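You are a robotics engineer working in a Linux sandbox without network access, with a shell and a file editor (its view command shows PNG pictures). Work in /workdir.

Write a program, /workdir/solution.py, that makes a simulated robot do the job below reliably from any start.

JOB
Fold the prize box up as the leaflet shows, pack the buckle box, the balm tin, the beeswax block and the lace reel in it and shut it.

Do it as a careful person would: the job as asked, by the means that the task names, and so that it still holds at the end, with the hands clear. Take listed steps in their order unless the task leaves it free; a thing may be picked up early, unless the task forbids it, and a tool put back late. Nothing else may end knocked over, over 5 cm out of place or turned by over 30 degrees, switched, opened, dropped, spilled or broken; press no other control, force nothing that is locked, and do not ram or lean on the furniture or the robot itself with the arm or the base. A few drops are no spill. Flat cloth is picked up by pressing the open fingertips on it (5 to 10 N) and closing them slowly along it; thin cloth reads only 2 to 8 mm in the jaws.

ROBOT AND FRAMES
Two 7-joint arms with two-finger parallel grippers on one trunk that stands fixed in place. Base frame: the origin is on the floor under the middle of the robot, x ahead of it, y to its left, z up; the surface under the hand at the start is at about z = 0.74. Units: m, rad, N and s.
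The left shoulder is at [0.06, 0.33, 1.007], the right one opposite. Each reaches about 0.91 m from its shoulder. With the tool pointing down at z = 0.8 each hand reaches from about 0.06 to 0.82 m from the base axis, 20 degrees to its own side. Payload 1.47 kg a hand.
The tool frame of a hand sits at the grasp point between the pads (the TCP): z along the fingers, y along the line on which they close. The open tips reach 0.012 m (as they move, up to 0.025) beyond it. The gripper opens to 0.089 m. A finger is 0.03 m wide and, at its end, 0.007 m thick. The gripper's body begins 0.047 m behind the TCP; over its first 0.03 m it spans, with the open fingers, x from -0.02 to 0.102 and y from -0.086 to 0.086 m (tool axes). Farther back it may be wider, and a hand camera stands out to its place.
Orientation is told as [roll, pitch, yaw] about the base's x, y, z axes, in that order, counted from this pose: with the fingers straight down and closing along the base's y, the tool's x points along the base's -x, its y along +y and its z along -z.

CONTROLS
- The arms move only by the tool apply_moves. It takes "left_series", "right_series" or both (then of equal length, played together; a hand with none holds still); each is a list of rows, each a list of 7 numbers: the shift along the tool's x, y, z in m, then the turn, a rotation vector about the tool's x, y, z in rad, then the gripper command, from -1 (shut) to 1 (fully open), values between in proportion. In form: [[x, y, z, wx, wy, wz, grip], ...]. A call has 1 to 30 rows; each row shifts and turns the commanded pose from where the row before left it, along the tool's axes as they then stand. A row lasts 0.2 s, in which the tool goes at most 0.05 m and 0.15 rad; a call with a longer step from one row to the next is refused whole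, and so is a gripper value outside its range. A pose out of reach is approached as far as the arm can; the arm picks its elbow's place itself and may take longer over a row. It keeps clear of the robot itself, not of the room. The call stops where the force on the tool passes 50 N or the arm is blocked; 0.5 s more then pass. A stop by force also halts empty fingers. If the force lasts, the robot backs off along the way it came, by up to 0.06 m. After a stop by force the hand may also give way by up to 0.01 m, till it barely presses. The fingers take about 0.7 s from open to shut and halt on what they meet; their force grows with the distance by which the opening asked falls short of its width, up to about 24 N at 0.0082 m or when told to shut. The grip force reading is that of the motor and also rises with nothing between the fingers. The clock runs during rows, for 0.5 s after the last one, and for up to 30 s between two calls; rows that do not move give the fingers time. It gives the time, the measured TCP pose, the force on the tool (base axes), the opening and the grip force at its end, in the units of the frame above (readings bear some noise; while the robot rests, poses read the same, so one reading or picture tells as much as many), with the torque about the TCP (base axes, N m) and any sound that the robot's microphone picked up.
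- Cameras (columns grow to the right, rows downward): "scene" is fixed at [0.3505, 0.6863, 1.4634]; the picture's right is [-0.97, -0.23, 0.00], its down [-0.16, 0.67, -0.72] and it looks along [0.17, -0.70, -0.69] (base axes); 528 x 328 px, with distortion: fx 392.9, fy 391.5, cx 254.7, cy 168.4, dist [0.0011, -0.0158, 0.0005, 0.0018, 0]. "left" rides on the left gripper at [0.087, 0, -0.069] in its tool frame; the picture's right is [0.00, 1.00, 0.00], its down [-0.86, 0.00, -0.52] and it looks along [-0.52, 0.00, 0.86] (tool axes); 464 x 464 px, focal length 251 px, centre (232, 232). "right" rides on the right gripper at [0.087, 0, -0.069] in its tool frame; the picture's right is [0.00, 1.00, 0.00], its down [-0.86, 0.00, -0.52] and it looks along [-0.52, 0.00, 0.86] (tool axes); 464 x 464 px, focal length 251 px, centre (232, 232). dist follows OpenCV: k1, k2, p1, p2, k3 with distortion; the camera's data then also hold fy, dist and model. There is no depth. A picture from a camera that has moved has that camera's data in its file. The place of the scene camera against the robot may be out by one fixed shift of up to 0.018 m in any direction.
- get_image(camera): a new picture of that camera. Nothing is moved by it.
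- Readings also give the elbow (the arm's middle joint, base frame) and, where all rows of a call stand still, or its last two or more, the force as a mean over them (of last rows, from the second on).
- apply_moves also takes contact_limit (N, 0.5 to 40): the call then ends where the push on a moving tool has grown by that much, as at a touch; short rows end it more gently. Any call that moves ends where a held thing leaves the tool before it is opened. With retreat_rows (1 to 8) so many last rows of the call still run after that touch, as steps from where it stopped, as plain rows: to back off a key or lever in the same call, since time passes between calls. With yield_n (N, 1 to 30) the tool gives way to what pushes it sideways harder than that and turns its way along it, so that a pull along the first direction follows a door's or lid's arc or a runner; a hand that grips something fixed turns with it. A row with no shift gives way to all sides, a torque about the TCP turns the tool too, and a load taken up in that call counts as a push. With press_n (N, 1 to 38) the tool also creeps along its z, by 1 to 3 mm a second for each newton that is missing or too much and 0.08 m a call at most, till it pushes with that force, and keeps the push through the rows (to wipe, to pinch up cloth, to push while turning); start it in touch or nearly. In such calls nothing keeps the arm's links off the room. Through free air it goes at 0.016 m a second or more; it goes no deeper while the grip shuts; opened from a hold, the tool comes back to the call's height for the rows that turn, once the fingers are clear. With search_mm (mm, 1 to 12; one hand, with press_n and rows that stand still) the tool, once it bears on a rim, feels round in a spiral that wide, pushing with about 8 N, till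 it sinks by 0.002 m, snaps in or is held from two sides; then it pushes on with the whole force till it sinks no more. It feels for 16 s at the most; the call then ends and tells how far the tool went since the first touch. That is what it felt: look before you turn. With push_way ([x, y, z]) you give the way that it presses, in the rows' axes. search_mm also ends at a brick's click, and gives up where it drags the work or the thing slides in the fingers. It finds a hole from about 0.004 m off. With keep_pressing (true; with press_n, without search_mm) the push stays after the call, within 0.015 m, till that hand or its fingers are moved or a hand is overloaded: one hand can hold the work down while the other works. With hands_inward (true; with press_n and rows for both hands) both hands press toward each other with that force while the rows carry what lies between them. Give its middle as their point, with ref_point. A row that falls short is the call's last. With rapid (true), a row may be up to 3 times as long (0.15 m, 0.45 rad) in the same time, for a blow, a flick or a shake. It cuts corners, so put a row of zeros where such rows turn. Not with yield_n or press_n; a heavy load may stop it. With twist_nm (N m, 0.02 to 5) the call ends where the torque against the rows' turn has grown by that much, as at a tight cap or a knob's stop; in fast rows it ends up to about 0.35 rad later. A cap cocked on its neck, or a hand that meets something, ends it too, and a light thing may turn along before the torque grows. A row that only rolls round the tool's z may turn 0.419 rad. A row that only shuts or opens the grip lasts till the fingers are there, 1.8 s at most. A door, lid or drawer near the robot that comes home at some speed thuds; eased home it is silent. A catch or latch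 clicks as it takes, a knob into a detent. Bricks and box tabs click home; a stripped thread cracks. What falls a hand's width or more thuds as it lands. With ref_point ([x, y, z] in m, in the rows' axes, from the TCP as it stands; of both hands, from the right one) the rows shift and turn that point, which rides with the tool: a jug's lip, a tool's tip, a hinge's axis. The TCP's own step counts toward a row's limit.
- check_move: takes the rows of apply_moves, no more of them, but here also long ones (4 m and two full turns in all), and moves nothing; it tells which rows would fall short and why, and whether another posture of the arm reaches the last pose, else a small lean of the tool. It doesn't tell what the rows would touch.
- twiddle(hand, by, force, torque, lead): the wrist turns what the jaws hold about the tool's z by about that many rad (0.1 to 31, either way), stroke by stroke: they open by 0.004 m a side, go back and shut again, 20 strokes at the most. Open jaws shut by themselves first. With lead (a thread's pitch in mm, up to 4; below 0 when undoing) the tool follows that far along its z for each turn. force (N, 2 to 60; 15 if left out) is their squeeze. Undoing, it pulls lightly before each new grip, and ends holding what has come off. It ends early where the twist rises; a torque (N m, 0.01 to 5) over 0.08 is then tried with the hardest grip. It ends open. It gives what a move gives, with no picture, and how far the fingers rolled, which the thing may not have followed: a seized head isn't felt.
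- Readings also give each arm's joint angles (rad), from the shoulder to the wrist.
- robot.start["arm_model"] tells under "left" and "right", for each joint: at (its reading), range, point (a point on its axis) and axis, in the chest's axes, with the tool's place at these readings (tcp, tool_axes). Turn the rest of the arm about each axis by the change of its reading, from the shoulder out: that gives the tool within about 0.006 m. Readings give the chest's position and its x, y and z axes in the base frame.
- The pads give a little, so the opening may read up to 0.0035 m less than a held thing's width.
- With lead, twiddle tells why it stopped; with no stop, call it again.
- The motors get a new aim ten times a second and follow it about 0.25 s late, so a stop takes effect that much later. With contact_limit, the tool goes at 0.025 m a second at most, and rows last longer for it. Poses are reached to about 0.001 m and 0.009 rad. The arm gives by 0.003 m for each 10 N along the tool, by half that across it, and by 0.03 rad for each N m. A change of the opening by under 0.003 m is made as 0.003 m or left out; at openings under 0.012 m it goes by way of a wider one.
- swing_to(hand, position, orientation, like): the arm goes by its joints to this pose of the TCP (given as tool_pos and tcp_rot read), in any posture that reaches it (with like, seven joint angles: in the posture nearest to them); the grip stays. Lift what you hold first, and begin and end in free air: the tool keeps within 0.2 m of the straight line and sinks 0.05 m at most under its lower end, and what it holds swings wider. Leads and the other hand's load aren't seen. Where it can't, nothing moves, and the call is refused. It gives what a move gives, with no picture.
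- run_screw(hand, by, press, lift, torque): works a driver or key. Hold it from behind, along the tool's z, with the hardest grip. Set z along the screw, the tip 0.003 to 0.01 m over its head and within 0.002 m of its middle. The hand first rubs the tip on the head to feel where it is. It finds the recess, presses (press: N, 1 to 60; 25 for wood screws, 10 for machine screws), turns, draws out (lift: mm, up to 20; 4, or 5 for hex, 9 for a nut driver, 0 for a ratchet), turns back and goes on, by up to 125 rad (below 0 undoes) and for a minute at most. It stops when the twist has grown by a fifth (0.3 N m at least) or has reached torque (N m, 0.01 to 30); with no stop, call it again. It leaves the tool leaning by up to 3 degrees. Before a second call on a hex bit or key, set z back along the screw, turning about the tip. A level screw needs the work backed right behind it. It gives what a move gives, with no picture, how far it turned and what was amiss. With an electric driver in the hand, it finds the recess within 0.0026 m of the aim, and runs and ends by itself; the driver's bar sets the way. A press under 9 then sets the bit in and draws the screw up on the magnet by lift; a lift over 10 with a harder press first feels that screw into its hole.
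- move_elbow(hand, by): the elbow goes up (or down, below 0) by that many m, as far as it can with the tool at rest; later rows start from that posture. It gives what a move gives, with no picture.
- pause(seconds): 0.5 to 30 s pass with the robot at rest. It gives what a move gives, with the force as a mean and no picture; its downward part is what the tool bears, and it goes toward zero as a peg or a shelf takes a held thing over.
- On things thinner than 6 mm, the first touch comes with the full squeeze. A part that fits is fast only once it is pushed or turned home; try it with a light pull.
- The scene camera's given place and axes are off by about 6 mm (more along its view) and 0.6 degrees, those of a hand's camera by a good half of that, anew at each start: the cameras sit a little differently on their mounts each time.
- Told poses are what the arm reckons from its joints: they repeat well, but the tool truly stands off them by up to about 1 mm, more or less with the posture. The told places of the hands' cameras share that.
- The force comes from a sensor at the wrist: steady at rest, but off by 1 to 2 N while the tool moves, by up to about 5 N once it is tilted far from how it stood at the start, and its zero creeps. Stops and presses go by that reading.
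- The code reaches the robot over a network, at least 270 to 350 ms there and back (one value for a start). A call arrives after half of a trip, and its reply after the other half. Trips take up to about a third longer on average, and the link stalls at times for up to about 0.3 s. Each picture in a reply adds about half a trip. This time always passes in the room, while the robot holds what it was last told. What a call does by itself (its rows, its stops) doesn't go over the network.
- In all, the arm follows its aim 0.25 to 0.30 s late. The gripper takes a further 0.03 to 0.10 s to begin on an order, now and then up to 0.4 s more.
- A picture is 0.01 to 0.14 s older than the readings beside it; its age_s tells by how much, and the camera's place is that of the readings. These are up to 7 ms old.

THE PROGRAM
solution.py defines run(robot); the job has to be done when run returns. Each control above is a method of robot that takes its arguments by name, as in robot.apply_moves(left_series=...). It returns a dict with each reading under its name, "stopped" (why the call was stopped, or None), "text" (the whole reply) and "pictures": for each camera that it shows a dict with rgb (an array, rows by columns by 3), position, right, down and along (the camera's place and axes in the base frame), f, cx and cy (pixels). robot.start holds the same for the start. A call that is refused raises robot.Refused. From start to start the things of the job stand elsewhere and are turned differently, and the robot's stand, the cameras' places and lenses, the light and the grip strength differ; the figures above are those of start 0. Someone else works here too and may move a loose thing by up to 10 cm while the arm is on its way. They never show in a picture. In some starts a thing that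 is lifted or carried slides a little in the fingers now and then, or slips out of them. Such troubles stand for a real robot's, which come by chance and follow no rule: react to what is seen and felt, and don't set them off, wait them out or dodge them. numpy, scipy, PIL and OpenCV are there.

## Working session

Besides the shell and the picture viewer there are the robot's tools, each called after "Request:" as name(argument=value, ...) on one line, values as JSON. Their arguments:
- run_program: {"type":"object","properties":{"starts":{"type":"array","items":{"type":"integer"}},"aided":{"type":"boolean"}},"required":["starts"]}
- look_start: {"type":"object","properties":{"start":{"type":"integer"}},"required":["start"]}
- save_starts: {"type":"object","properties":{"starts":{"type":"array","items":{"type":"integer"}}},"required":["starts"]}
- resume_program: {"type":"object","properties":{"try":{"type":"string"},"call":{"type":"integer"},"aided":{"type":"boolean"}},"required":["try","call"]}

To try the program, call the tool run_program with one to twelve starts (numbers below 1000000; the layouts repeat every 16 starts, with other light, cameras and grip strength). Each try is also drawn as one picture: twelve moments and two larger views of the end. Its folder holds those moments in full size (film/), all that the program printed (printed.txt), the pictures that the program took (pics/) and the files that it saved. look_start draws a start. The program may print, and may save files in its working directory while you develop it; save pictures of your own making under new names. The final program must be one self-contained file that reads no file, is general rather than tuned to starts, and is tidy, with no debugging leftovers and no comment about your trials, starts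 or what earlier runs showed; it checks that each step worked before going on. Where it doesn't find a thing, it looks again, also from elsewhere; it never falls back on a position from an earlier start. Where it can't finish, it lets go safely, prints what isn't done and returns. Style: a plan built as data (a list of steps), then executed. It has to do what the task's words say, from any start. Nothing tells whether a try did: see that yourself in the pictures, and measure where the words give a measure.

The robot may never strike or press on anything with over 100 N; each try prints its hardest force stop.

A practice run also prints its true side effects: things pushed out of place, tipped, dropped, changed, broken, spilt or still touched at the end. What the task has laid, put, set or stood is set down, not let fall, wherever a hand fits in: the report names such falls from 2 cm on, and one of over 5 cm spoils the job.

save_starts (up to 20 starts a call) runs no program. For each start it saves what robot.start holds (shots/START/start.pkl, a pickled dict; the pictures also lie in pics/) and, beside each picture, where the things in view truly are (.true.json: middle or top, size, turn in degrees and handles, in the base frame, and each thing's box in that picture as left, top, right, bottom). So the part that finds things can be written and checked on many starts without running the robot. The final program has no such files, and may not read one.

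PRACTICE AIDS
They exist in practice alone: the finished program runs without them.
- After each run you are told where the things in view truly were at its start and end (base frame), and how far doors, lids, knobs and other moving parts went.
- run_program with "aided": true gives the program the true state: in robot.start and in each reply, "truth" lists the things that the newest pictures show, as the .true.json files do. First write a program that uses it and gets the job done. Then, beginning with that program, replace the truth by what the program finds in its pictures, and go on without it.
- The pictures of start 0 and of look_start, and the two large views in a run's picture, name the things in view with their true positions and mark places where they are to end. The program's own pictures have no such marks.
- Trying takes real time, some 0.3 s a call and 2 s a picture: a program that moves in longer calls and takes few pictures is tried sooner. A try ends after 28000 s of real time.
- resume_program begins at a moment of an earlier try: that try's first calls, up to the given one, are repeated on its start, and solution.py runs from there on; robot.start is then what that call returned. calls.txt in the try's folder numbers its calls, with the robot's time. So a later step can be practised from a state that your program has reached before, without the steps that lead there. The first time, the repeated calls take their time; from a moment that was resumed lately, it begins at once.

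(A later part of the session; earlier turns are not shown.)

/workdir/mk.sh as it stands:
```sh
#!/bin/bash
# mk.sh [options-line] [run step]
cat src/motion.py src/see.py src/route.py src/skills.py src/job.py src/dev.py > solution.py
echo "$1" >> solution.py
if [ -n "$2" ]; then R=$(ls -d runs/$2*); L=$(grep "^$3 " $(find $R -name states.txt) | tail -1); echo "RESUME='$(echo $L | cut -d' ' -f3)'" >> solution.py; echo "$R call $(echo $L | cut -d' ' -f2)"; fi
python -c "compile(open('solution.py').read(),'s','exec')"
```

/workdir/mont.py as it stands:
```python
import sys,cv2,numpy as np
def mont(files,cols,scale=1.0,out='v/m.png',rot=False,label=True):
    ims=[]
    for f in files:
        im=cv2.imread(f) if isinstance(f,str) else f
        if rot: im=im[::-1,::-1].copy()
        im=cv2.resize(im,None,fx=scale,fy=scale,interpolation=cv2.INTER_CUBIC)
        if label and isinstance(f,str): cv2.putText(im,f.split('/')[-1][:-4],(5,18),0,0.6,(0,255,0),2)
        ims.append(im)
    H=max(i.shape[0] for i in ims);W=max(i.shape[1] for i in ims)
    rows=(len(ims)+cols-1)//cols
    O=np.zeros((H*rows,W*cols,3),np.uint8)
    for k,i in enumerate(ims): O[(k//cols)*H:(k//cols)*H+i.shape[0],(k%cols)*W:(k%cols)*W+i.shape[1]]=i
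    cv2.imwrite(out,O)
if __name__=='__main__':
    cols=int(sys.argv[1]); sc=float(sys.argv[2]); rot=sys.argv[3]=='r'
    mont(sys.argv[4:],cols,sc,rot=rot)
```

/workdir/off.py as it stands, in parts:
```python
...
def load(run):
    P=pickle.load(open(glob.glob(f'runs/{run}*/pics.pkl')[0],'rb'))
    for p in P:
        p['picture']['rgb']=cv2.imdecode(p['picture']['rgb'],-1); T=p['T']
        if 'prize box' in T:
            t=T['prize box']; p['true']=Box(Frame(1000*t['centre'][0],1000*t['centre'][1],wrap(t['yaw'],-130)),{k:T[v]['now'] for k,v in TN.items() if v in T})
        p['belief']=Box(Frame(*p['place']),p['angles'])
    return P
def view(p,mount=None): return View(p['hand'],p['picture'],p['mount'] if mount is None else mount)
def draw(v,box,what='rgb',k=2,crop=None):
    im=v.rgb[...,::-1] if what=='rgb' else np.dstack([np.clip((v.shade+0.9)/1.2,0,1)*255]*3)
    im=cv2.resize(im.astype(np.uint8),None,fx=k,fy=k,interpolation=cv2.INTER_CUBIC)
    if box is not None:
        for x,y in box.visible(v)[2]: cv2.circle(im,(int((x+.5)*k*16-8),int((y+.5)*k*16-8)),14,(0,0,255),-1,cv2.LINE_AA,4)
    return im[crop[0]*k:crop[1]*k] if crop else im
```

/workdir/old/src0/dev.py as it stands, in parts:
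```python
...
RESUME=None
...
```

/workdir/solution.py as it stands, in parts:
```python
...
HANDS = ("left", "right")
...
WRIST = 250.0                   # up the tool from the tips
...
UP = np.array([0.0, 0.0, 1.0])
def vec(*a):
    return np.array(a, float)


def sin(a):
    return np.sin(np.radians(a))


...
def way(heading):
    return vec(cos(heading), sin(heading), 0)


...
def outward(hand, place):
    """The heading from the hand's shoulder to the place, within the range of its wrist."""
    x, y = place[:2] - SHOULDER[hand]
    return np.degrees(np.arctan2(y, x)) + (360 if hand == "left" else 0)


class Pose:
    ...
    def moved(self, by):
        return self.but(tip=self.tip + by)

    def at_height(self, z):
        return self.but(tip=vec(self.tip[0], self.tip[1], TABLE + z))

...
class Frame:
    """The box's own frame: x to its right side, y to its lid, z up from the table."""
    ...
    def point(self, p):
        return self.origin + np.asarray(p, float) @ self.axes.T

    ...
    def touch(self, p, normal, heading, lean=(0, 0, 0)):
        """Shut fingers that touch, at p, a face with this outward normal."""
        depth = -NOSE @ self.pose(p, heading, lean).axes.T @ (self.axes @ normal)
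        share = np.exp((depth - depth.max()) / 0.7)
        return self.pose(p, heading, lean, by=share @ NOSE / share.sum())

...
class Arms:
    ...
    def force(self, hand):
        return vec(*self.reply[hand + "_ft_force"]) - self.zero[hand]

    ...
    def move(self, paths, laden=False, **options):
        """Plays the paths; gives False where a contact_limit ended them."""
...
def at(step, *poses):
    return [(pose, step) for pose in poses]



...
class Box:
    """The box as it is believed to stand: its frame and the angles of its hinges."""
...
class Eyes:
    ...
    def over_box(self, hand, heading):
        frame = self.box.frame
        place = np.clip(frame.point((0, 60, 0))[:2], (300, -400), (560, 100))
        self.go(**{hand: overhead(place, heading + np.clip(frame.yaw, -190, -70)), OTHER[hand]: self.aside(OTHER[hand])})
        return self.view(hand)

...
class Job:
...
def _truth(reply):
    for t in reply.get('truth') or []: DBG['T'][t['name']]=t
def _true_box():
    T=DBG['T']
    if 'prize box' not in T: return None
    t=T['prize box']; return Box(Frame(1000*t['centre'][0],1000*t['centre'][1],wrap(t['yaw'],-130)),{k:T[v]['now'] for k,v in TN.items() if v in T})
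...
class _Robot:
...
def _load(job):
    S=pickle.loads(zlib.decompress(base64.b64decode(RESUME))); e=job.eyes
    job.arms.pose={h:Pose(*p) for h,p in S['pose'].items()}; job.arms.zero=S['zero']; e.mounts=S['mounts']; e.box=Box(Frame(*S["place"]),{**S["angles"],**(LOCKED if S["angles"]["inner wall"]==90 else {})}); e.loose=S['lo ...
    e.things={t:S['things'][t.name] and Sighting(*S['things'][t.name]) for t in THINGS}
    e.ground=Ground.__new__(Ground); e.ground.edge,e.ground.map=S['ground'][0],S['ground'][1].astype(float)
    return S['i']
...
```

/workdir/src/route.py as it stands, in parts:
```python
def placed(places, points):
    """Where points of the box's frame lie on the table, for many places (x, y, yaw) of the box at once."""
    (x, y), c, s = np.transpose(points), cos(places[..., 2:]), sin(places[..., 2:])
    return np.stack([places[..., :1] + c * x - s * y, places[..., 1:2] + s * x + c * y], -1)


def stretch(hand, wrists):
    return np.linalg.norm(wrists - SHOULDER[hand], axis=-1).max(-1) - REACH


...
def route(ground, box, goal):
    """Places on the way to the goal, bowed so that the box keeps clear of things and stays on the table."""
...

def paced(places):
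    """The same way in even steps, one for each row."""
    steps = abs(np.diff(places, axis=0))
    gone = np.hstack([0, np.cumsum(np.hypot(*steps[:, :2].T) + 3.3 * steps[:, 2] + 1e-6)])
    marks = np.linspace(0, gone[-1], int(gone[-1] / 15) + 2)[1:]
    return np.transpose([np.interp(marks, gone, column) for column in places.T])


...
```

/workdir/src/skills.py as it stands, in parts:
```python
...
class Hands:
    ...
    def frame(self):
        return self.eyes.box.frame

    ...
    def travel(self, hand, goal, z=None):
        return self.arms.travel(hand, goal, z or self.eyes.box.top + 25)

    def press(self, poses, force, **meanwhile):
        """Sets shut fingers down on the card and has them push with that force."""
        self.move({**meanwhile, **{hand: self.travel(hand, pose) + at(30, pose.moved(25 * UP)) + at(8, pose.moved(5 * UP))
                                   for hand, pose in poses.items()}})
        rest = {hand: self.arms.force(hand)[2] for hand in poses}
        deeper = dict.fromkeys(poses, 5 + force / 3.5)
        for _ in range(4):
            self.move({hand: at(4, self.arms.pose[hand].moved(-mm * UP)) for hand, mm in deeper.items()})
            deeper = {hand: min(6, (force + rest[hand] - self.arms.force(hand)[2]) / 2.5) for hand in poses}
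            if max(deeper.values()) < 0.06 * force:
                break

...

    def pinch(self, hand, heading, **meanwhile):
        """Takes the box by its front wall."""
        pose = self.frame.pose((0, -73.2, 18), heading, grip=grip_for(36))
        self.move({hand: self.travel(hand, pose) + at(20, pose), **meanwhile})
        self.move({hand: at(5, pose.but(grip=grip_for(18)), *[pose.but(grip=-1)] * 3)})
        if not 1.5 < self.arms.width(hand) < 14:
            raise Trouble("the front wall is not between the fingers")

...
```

```bash
cd /workdir; cat > t5.py <<'E'
exec(open('off.py').read())
P=load('052_start25'); ims=[]
for p in P:
    if p['n'] in (61,133): ims.append(draw(view(p),p['true'],'rgb',1))
Q=[p for p in P if p['step']=='pack the balm tin']
print([(p['n'],p['hand'],p['by'][1]) for p in Q[:14]])
for p in Q[:6]: ims.append(draw(view(p),None,'rgb',1))
mont(ims,4,1)
E
python t5.py
```

```text
[(393, 'left', 'survey'), (394, 'right', 'survey'), (397, 'left', 'survey'), (398, 'right', 'survey'), (400, 'left', 'survey'), (401, 'right', 'survey'), (403, 'left', 'survey'), (404, 'right', 'survey'), (406, 'left', 'survey'), (407, 'right', 'survey'), (409, 'left', 'survey'), (410, 'right', 'survey'), (412, 'left', 'survey'), (413, 'right', 'survey')]
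```

View /workdir/v/m.png

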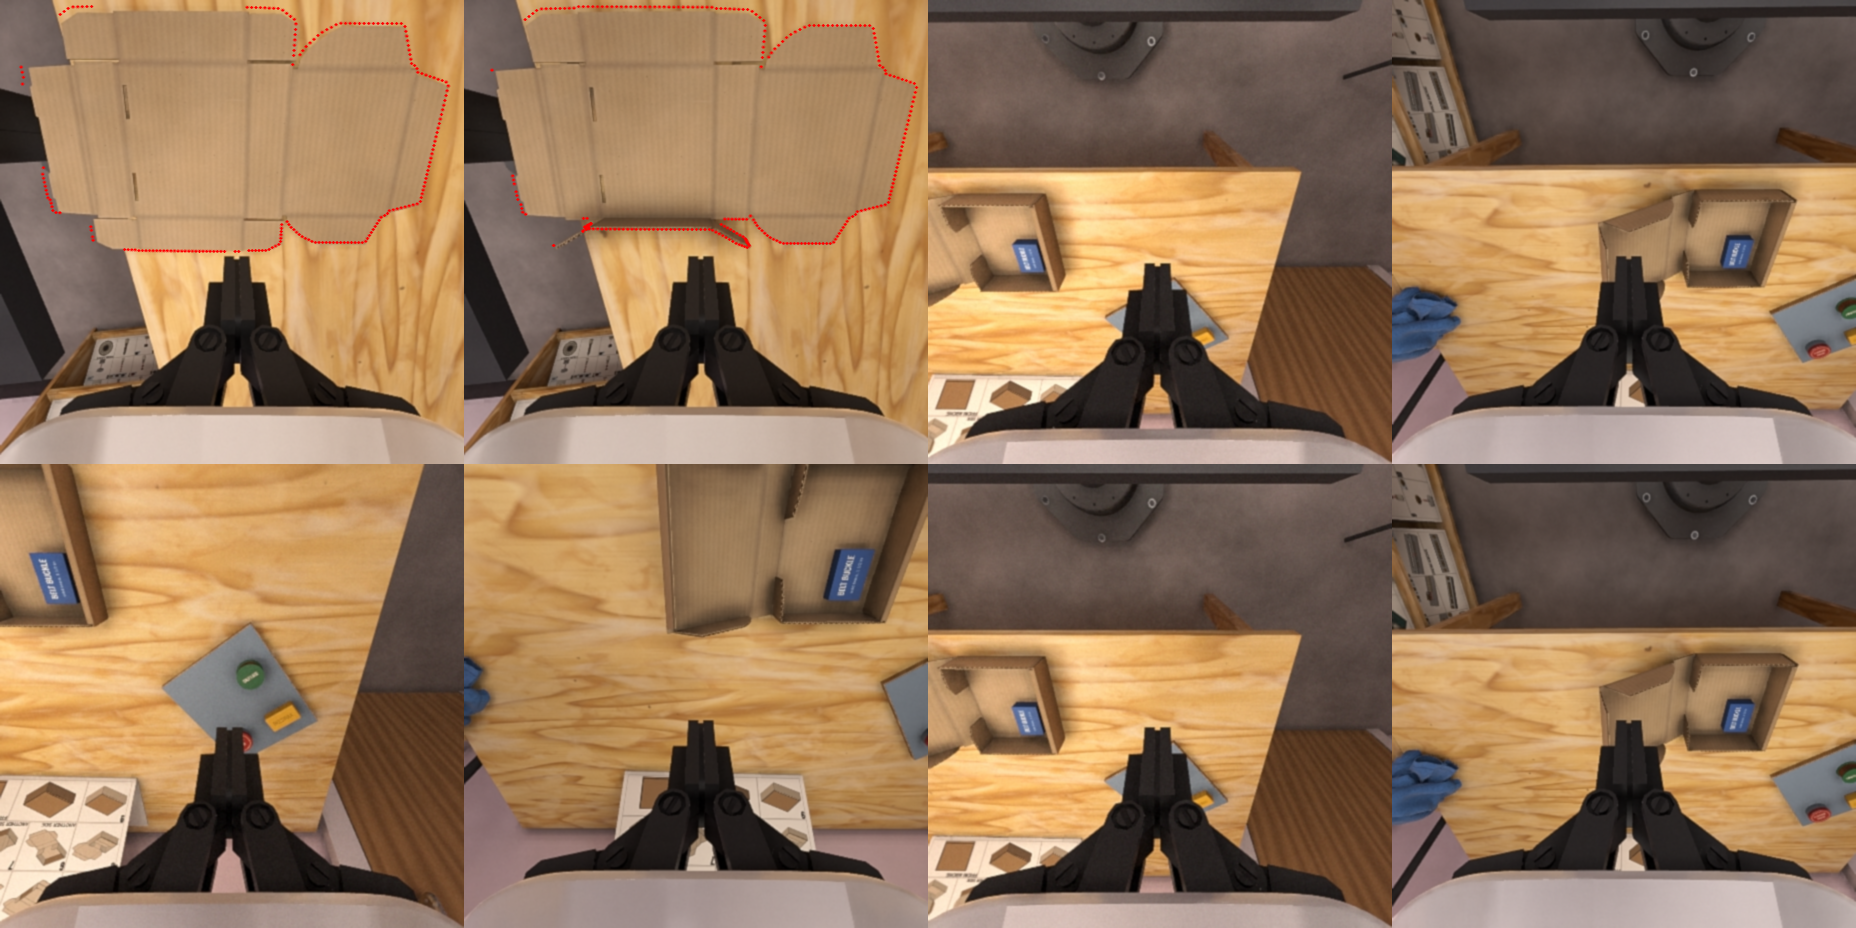

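```bash
cd /workdir; python - <<'E'
s=open('src/skills.py').read()
a=s.index('    def press(self'); b=s.index('    def pinch(self')
s=s[:a]+'''    def press(self, poses, forces, **meanwhile):
        """Sets shut fingers down on the card and has them push with these forces."""
        arms = self.arms
        self.move({**meanwhile, **{hand: self.travel(hand, pose) + at(30, pose.moved(25 * UP)) + at(8, pose.moved(5 * UP))
                                   for hand, pose in poses.items()}})
        wanted = {hand: arms.force(hand)[2] + forces[hand] for hand in poses}
        deeper = {hand: 5 + forces[hand] / 5 for hand in poses}
        for _ in range(6):
            self.move({hand: at(4, arms.pose[hand].moved(-mm * UP)) for hand, mm in deeper.items()})
            lack = {hand: wanted[hand] - arms.force(hand)[2] for hand in poses}
            if all(lack[hand] < 0.15 * forces[hand] for hand in poses):
                break
            deeper = {hand: np.clip(lack[hand] / (2.5 if lack[hand] > 0 else 7), -3, 6) for hand in poses}

    def hold(self, hand, spot, lean, heading, force, **meanwhile):
        self.press({hand: self.frame.touch((*spot, 3), UP, heading, lean)}, {hand: force}, **meanwhile)

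    def drag(self, places, spots=((-30, -20), (55, 230)), forces=(9, 9), pace=15):
        """Slides the open blank along under a finger tip of each hand, by a good part of a quarter turn at most."""
        places = places[abs(places[:, 2] - places[0, 2]) < 72]
        middle, stands = Frame(*places[len(places) // 2]), {}
        for hand, spot in zip(HANDS, spots):
            heading = outward(hand, middle.point((*spot, 0))) - middle.yaw
            lean = next((lean for lean in range(8, 28, 2) if
                         stretch(hand, placed(places, [spot - WRIST * sin(lean) * way(heading)[:2]])).max() < 0), 28)
            stands[hand] = (*spot, 3), UP, heading, -lean * way(heading)
        self.press({hand: self.frame.touch(*stand) for hand, stand in stands.items()}, dict(zip(HANDS, forces)))
        sunk = {hand: self.arms.pose[hand].tip - self.frame.touch(*stand).tip for hand, stand in stands.items()}
        self.move({hand: at(1e3, *[Frame(*place).touch(*stand).moved(sunk[hand]) for place in paced(places, pace)])
                   for hand, stand in stands.items()})
        self.eyes.box = Box(Frame(*places[-1]), self.eyes.box.angles)
        self.move({hand: at(4, self.arms.pose[hand].at_height(12)) for hand in HANDS})

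'''+s[b:]
open('src/skills.py','w').write(s)
s=open('src/route.py').read()
s=s.replace("def paced(places):","def paced(places, pace=15):").replace("gone[-1] / 15","gone[-1] / pace")
open('src/route.py','w').write(s)
E
cat > src/exp.py <<'E'
def run(robot):
    _truth(robot.start); job=Job(_Robot(robot)); e=job.eyes; _load(job) if RESUME else None
    sgn=-1
    for kw in EXP:
        e.box=_true_box(); a=e.box.frame.place.copy(); g=a+vec(10*sgn,25*sgn,30*sgn)
        job.hands.drag(np.linspace(a,g,20),**kw)
        e.over_box('right',180); b=_true_box().frame.place
        print(kw,'cmd',g-a,'got',b-a); sgn=-sgn
A=((-30,-20),(55,230)); C=((-80,-66),(76,258))
EXP=[dict(spots=A,forces=(9,9))]*2+[dict(spots=A,forces=(4,14))]*2+[dict(spots=C,forces=(9,9))]*2+[dict(spots=C,forces=(4,4))]*2+[dict(spots=A,forces=(9,9),pace=6)]*2+[dict(spots=C,forces=(6,16))]*2
E
bash mk.sh ""; cat src/exp.py >> solution.py
```

```text
(no output)
```

Request:
resume_program(try="052_start25", call=55, aided=true)

```text
start 25: the program ran to its end; ended at 347 s after 113 calls; force stops 0; side effects: none; picture: runs/053_start25/film.png
truly, at the start (base frame, m): prize box middle [0.541, -0.157, 0.741], turned 159.0 degrees; buckle box middle [0.742, 0.161, 0.762], turned 126.0 degrees; prize box inside top [0.541, -0.159, 0.743], turned 159.0 degrees; balm tin middle [0.831, 0.226, 0.762], turned 126.0 degrees; beeswax block middle [0.772, 0.307, 0.761], turned 126.0 degrees; lace reel middle [0.683, 0.242, 0.762], turned 126.0 degrees; prize box right side middle [0.432, -0.117, 0.741], turned to 0.0 degrees (shut 90.0, open 0.0); prize box right back ear middle [0.397, -0.211, 0.741], turned to 0.0 degrees (shut 90.0, open 0.0); prize box back wall middle [0.505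, -0.252, 0.741], turned to -0.0 degrees (shut 90.0, open 0.0); prize box right front ear middle [0.469, -0.021, 0.741], turned to -0.0 degrees (shut 90.0, open 0.0); prize box right lid wing middle [0.372, -0.308, 0.741], turned to 0.0 degrees (shut 90.0, open 0.0); prize box front wall middle [0.577, -0.063, 0.741], turned to -0.0 degrees (shut 90.0, open 0.0); prize box lid middle [0.472, -0.342, 0.741], turned to -0.0 degrees (shut 90.0, open 0.0); prize box wall top middle [0.587, -0.037, 0.741], turned to -0.0 degrees (shut 90.0, open 0.0); prize box left side middle [0.65, -0.198, 0.741], turned to 0.0 degrees (shut 90.0, open 0.0); prize box left back ear middle [0.614, -0.293, 0.741], turned to 0.0 degrees (shut 90.0, open 0.0)
truly, at the end (base frame, m): prize box middle [0.533, -0.136, 0.742], turned -104.0 degrees; buckle box middle [0.742, 0.161, 0.762], turned 126.0 degrees; prize box inside top [0.535, -0.137, 0.743], turned -104.0 degrees; balm tin middle [0.831, 0.226, 0.762], turned 126.0 degrees; beeswax block middle [0.772, 0.307, 0.761], turned 126.0 degrees; lace reel middle [0.683, 0.242, 0.762], turned 126.0 degrees; prize box right side middle [0.506, -0.249, 0.742], turned to 0.0 degrees (shut 90.0, open 0.0); prize box right back ear middle [0.604, -0.273, 0.742], turned to 0.0 degrees (shut 90.0, open 0.0); prize box back wall middle [0.631, -0.16, 0.742], turned to -0.0 degrees (shut 90.0, open 0.0); prize box right front ear middle [0.406, -0.225, 0.742], turned to 0.0 degrees (shut 90.0, open 0.0); prize box left front ear middle [0.461, 0.0, 0.742], turned to 0.1 degrees (shut 90.0, open 0.0); prize box front wall middle [0.435, -0.113, 0.742], turned to 0.0 degrees (shut 90.0, open 0.0); prize box right lid wing middle [0.703, -0.286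, 0.742], turned to 0.0 degrees (shut 90.0, open 0.0); prize box lid middle [0.725, -0.182, 0.741], turned to 0.0 degrees (shut 90.0, open 0.0); prize box wall top middle [0.407, -0.106, 0.742], turned to 0.0 degrees (shut 90.0, open 0.0); prize box left side middle [0.56, -0.023, 0.742], turned to 0.1 degrees (shut 90.0, open 0.0)
truly, parts that move: prize box right side turns from 90 (shut) to 0 (open) degrees: 0 at the start, 0 to 0 on the way, 0 at the end; prize box right back ear turns from 90 (shut) to 0 (open) degrees: 0 at the start, 0 to 0 on the way, 0 at the end; prize box back wall turns from 90 (shut) to 0 (open) degrees: -0 at the start, -0 to -0 on the way, -0 at the end; prize box right front ear turns from 90 (shut) to 0 (open) degrees: -0 at the start, -0 to -0 on the way, 0 at the end; prize box right lid wing turns from 90 (shut) to 0 (open) degrees: 0 at the start, 0 to 0.1 on the way, 0 at the end; prize box front wall turns from 90 (shut) to 0 (open) degrees: -0 at the start, -0 to -0 on the way, 0 at the end; prize box lid turns from 90 (shut) to 0 (open) degrees: -0 at the start, -0 to 0.1 on the way, 0 at the end; prize box wall top turns from 90 (shut) to 0 (open) degrees: -0 at the start, -0 to -0 on the way, 0 at the end
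{'spots': ((-30, -20), (55, 230)), 'forces': (9, 9)} cmd [-10. -25. -30.] got [ -2. -24. -15.]
{'spots': ((-30, -20), (55, 230)), 'forces': (9, 9)} cmd [10. 25. 30.] got [ 8. 20. 16.]
{'spots': ((-30, -20), (55, 230)), 'forces': (4, 14)} cmd [-10. -25. -30.] got [ -7. -27. -21.]
{'spots': ((-30, -20), (55, 230)), 'forces': (4, 14)} cmd [10. 25. 30.] got [13. 27. 21.]
{'spots': ((-80, -66), (76, 258)), 'forces': (9, 9)} cmd [-10. -25. -30.] got [ -2. -25. -25.]
{'spots': ((-80, -66), (76, 258)), 'forces': (9, 9)} cmd [10. 25. 30.] got [10. 19. 22.]
{'spots': ((-80, -66), (76, 258)), 'forces': (4, 4)} cmd [-10. -25. -30.] got [  3. -21. -20.]
{'spots': ((-80, -66), (76, 258)), 'forces': (4, 4)} cmd [10. 25. 30.] got [ 9. 18. 20.]
{'spots': ((-30, -20), (55, 230)), 'forces': (9, 9), 'pace': 6} cmd [-10. -25. -30.] got [ -3. -26. -18.]
{'spots': ((-30, -20), (55, 230)), 'forces': (9, 9), 'pace': 6} cmd [10. 25. 30.] got [ 7. 21. 16.]
{'spots': ((-80, -66), (76, 258)), 'forces': (6, 16)} cmd [-10. -25. -30.] got [ -5. -25. -26.]
{'spots': ((-80, -66), (76, 258)), 'forces': (6, 16)} cmd [10. 25. 30.] got [14. 24. 24.]
```

```bash
cd /workdir && ls && cat mk.sh && wc -l src/*.py && cat src/motion.py
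```

```text
handshape.py
last.sh
mk.sh
mont.py
off.py
old
pics
rect.py
runs
shots
solution.py
src
start0
t1.py
t2.py
t3.py
t4.py
t5.py
t6.py
tab.py
top.py
v
#!/bin/bash
# mk.sh [options-line] [run step]
cat src/motion.py src/see.py src/route.py src/skills.py src/job.py src/dev.py > solution.py
echo "$1" >> solution.py
if [ -n "$2" ]; then R=$(ls -d runs/$2*); L=$(grep "^$3 " $(find $R -name states.txt) | tail -1); echo "RESUME='$(echo $L | cut -d' ' -f3)'" >> solution.py; echo "$R call $(echo $L | cut -d' ' -f2)"; fi
python -c "compile(open('solution.py').read(),'s','exec')"
    95 src/dev.py
    10 src/exp.py
    96 src/fold0.py
   277 src/fold1.py
    99 src/job.py
   249 src/motion.py
    71 src/route.py
   477 src/see.py
   443 src/skills.py
  1817 total
import re
from collections import namedtuple
from contextlib import suppress

import cv2
import numpy as np
from scipy.ndimage import binary_fill_holes, distance_transform_edt
from scipy.spatial.transform import Rotation

# Lengths are in mm and angles in degrees, except where the robot is spoken to.
HANDS = ("left", "right")
SIGN = {"left": -1, "right": 1}
OTHER = {"left": "right", "right": "left"}
OUT = {"left": 180, "right": 0}
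TABLE = 740.0
TIP = 24.5                      # shut finger tips beyond the TCP
SIDE = 15.0                     # half the width of a finger
NOSE = np.array([(x, y, z) for x in (-SIDE, SIDE) for y, z in ((6.5, 0), (-6.5, 0), (13, -7), (-13, -7))])
SHOULDER = {"left": np.array([60.0, 330.0]), "right": np.array([60.0, -330.0])}
WRIST = 250.0                   # up the tool from the tips
REACH = 695.0                   # of the wrist from the shoulder, on the level
DOWN = np.diag([-1.0, 1.0, -1.0])
UP = np.array([0.0, 0.0, 1.0])


def vec(*a):
    return np.array(a, float)


def sin(a):
    return np.sin(np.radians(a))


def cos(a):
    return np.cos(np.radians(a))


def way(heading):
    return vec(cos(heading), sin(heading), 0)


def turn(rotvec):
    return Rotation.from_rotvec(np.radians(rotvec)).as_matrix()


def grip_for(width):
    return width / 44.35 - 1


def tips_beyond(width):
    """How far open finger tips reach beyond shut ones."""
    return np.interp(grip_for(width), [-1, -0.5, 0, 0.5, 1], [24.5, 25, 23.3, 19.3, 12.1]) - TIP


def wrap(a, middle=0.0):
    return (a - middle + 180.0) % 360.0 - 180.0 + middle


def outward(hand, place):
    """The heading from the hand's shoulder to the place, within the range of its wrist."""
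    x, y = place[:2] - SHOULDER[hand]
    return np.degrees(np.arctan2(y, x)) + (360 if hand == "left" else 0)


class Pose:
    """A hand: where its shut tips are, the heading of its camera side, its lean and its grip."""

    def __init__(self, tip, heading, lean=(0, 0, 0), grip=-1.0):
        self.tip, self.heading, self.lean, self.grip = vec(*tip), heading, vec(*lean), grip

    @property
    def axes(self):
        return turn(np.cross(UP, self.lean)) @ turn(UP * (self.heading - 180)) @ DOWN

    @property
    def tcp(self):
        return self.tip - TIP * self.axes[:, 2]

    def turned(self, axes):
        """This pose with these tool axes; its heading stays within half a turn."""
        back = -axes[:, 2]
        lean = vec(back[0], back[1], 0) * np.degrees(np.arccos(min(back[2], 1))) / max(np.hypot(*back[:2]), 1e-9)
        side = turn(-np.cross(UP, lean)) @ axes[:, 0]
        return self.but(heading=wrap(np.degrees(np.arctan2(side[1], side[0])), self.heading), lean=lean)

    def but(self, **changes):
        return Pose(**{**vars(self), **changes})

    def moved(self, by):
        return self.but(tip=self.tip + by)

    def at_height(self, z):
        return self.but(tip=vec(self.tip[0], self.tip[1], TABLE + z))

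    def toward(self, other, s):
        return Pose(self.tip + s * (other.tip - self.tip), self.heading + s * (other.heading - self.heading),
                    self.lean + s * (other.lean - self.lean), other.grip)


class Frame:
    """The box's own frame: x to its right side, y to its lid, z up from the table."""

    def __init__(self, x, y, yaw):
        self.place, self.origin, self.yaw, self.axes = vec(x, y, yaw), vec(x, y, TABLE), yaw, turn(UP * yaw)

    def point(self, p):
        return self.origin + np.asarray(p, float) @ self.axes.T

    def local(self, p):
        return (np.asarray(p, float) - self.origin) @ self.axes

    def pose(self, p, heading, lean=(0, 0, 0), grip=-1.0, by=(0, 0, 0)):
        """The pose that puts the hand's point `by` (tool axes, from the tips) at p."""
        pose = Pose(self.point(p), heading + self.yaw, self.axes @ vec(*lean), grip)
        return pose.moved(-pose.axes @ vec(*by))

    def touch(self, p, normal, heading, lean=(0, 0, 0)):
        """Shut fingers that touch, at p, a face with this outward normal."""
        depth = -NOSE @ self.pose(p, heading, lean).axes.T @ (self.axes @ normal)
        share = np.exp((depth - depth.max()) / 0.7)
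        return self.pose(p, heading, lean, by=share @ NOSE / share.sum())

    def pad(self, p, heading, out, width, lean):
        """Open fingers that lean toward `out`, with the tip of the pad on that side at p."""
        side = np.sign(way(heading - 90) @ way(out))
        return self.pose(p, heading, way(out) * lean, grip_for(width), by=(0, side * width / 2, tips_beyond(width)))


class Trouble(Exception):
    pass


class Arms:
    """Plays waypoints as rows and keeps track of the commanded poses, which the robot does not tell."""

    READING = np.diag([0.6, 0.6, 0.6, 0.3, 0.3, 0.3]) ** 2

    def __init__(self, robot):
        self.robot, self.reply, self.pose, self.doubt = robot, robot.start, {}, {}
        self.zero, self.clicks = dict.fromkeys(HANDS, 0.0), 0
        for hand in HANDS:
            roll = np.degrees(self.reply[hand + "_joint angles"][6])
            grip = -1.0 if self.width(hand) < 4 else min(1.0, grip_for(self.width(hand)))
            self.pose[hand] = Pose((0, 0, 0), 330 + roll if hand == "left" else 40 - roll, grip=grip)
            self.restart(hand)

    def measured(self, hand):
        axes = Rotation.from_euler("xyz", self.reply[hand + "_tcp_rot"]).as_matrix() @ DOWN
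        return self.pose[hand].turned(axes).but(tip=1000 * vec(*self.reply[hand + "_tool_pos"]) + TIP * axes[:, 2])

    def restart(self, hand):
        self.pose[hand], self.doubt[hand] = self.measured(hand), self.READING.copy()

    def track(self, hand, went):
        """Kalman step: in free air the reading shows where the commanded pose lies."""
        carry = np.eye(6)
        carry[:3, 3:] = np.radians(np.cross(went, np.eye(3)))
        self.doubt[hand] = doubt = carry @ self.doubt[hand] @ carry.T + 0.01 * self.READING
        pose, seen = self.pose[hand], self.measured(hand)
        miss = vec(*seen.tip - pose.tip, *Rotation.from_matrix(seen.axes @ pose.axes.T).as_rotvec(degrees=True))
        if np.linalg.norm(self.force(hand)) < 1.2:
            gain = doubt @ np.linalg.inv(doubt + self.READING)
            fix = gain @ miss
            self.pose[hand] = pose.moved(fix[:3]).turned(turn(fix[3:]) @ pose.axes)
            self.doubt[hand] = doubt - gain @ doubt

    def force(self, hand):
        return vec(*self.reply[hand + "_ft_force"]) - self.zero[hand]

    def tare(self, hand):
        self.zero[hand] = self.zero[hand] + self.force(hand)

    def width(self, hand):
        return 1000 * self.reply[hand + "_width"]

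    def sample(self, paths):
        """Poses row by row for {hand: [(pose, mm per row), ...]}; a hand that is done waits."""
        series = {}
        for hand, path in paths.items():
            now, poses = self.pose[hand], []
            for goal, step in path:
                swing = abs(goal.heading - now.heading) + np.linalg.norm(goal.lean - now.lean)
                shift = max(np.linalg.norm(goal.tcp - now.tcp), np.linalg.norm(goal.tip - now.tip))
                n = max(1, int(np.ceil(max(shift / step, swing / 8.4) - 1e-6)))
                poses += [now.toward(goal, (i + 1) / n) for i in range(n)]
                now = goal
            series[hand] = poses
        n = max(map(len, series.values()))
        return {hand: poses + poses[-1:] * (n - len(poses)) for hand, poses in series.items()}

    def rows(self, hand, poses):
        rows = []
        for a, b in zip([self.pose[hand]] + poses, poses):
            shift = a.axes.T @ (b.tcp - a.tcp) / 1000
            rows.append([float(v) for v in (*shift, *Rotation.from_matrix(a.axes.T @ b.axes).as_rotvec(), b.grip)])
        return rows

    def move(self, paths, laden=False, **options):
        """Plays the paths; gives False where a contact_limit ended them."""
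        series = self.sample(paths)
        while any(series.values()):
            part, before = {hand: poses[:30] for hand, poses in series.items()}, dict(self.pose)
            self.reply = self.robot.apply_moves(**{h + "_series": self.rows(h, p) for h, p in part.items()}, **options)
            self.pose.update({hand: poses[-1] for hand, poses in part.items()})
            self.note(part)
            self.clicks += self.reply["text"].count("click")
            stopped = self.reply["stopped"]
            short = [hand for hand in part if hand + " hand out of reach" in self.reply["text"]]
            for hand in HANDS if stopped or short else ():
                self.restart(hand)
            if stopped and "left the tool" in stopped and not laden:
                row = int(re.search(r"row (\d+)", stopped)[1])      # open fingers only grazed the card: go on
                series = self.sample({h: at(12, *series[h][row:] or series[h][-1:]) if h in series else at(5, before[h])
                                      for h in HANDS})
            elif stopped and "as much as was asked" in stopped:
                return False
            elif stopped or short:
                raise Trouble(stopped or "the " + short[0] + " hand did not reach its place")
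            else:
                for hand in part:
                    self.track(hand, self.pose[hand].tip - before[hand].tip)
                series = {hand: poses[30:] for hand, poses in series.items()}
        return True

    def pause(self, seconds):
        self.reply = self.robot.pause(seconds=seconds)

    def unwind(self, hand, pose):
        """Swings to the pose with the elbow over the arm, if that has wandered to the side."""
        if abs(self.reply[hand + "_joint angles"][2]) > 0.6:
            out = outward(hand, pose.tip)
            like = np.radians([SIGN[hand] * wrap(out), 0, 0, 120, 0, 50, SIGN[hand] * (out - pose.heading)])
            self.reply = self.robot.swing_to(hand=hand, position=(pose.tcp / 1000).tolist(), like=like.tolist(),
                                             orientation=Rotation.from_matrix(pose.axes @ DOWN).as_euler("xyz").tolist())
            self.pose[hand] = pose.but(grip=self.pose[hand].grip)
            self.restart(hand)
            self.note({hand: 0})

    def travel(self, hand, goal, z):
        """The path to above the goal that keeps at least z over the table."""
        return at(48, *[pose.at_height(max(z, pose.tip[2] - TABLE)) for pose in (self.pose[hand], goal)])

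    def note(self, part):
        pass


def at(step, *poses):
    return [(pose, step) for pose in poses]
```

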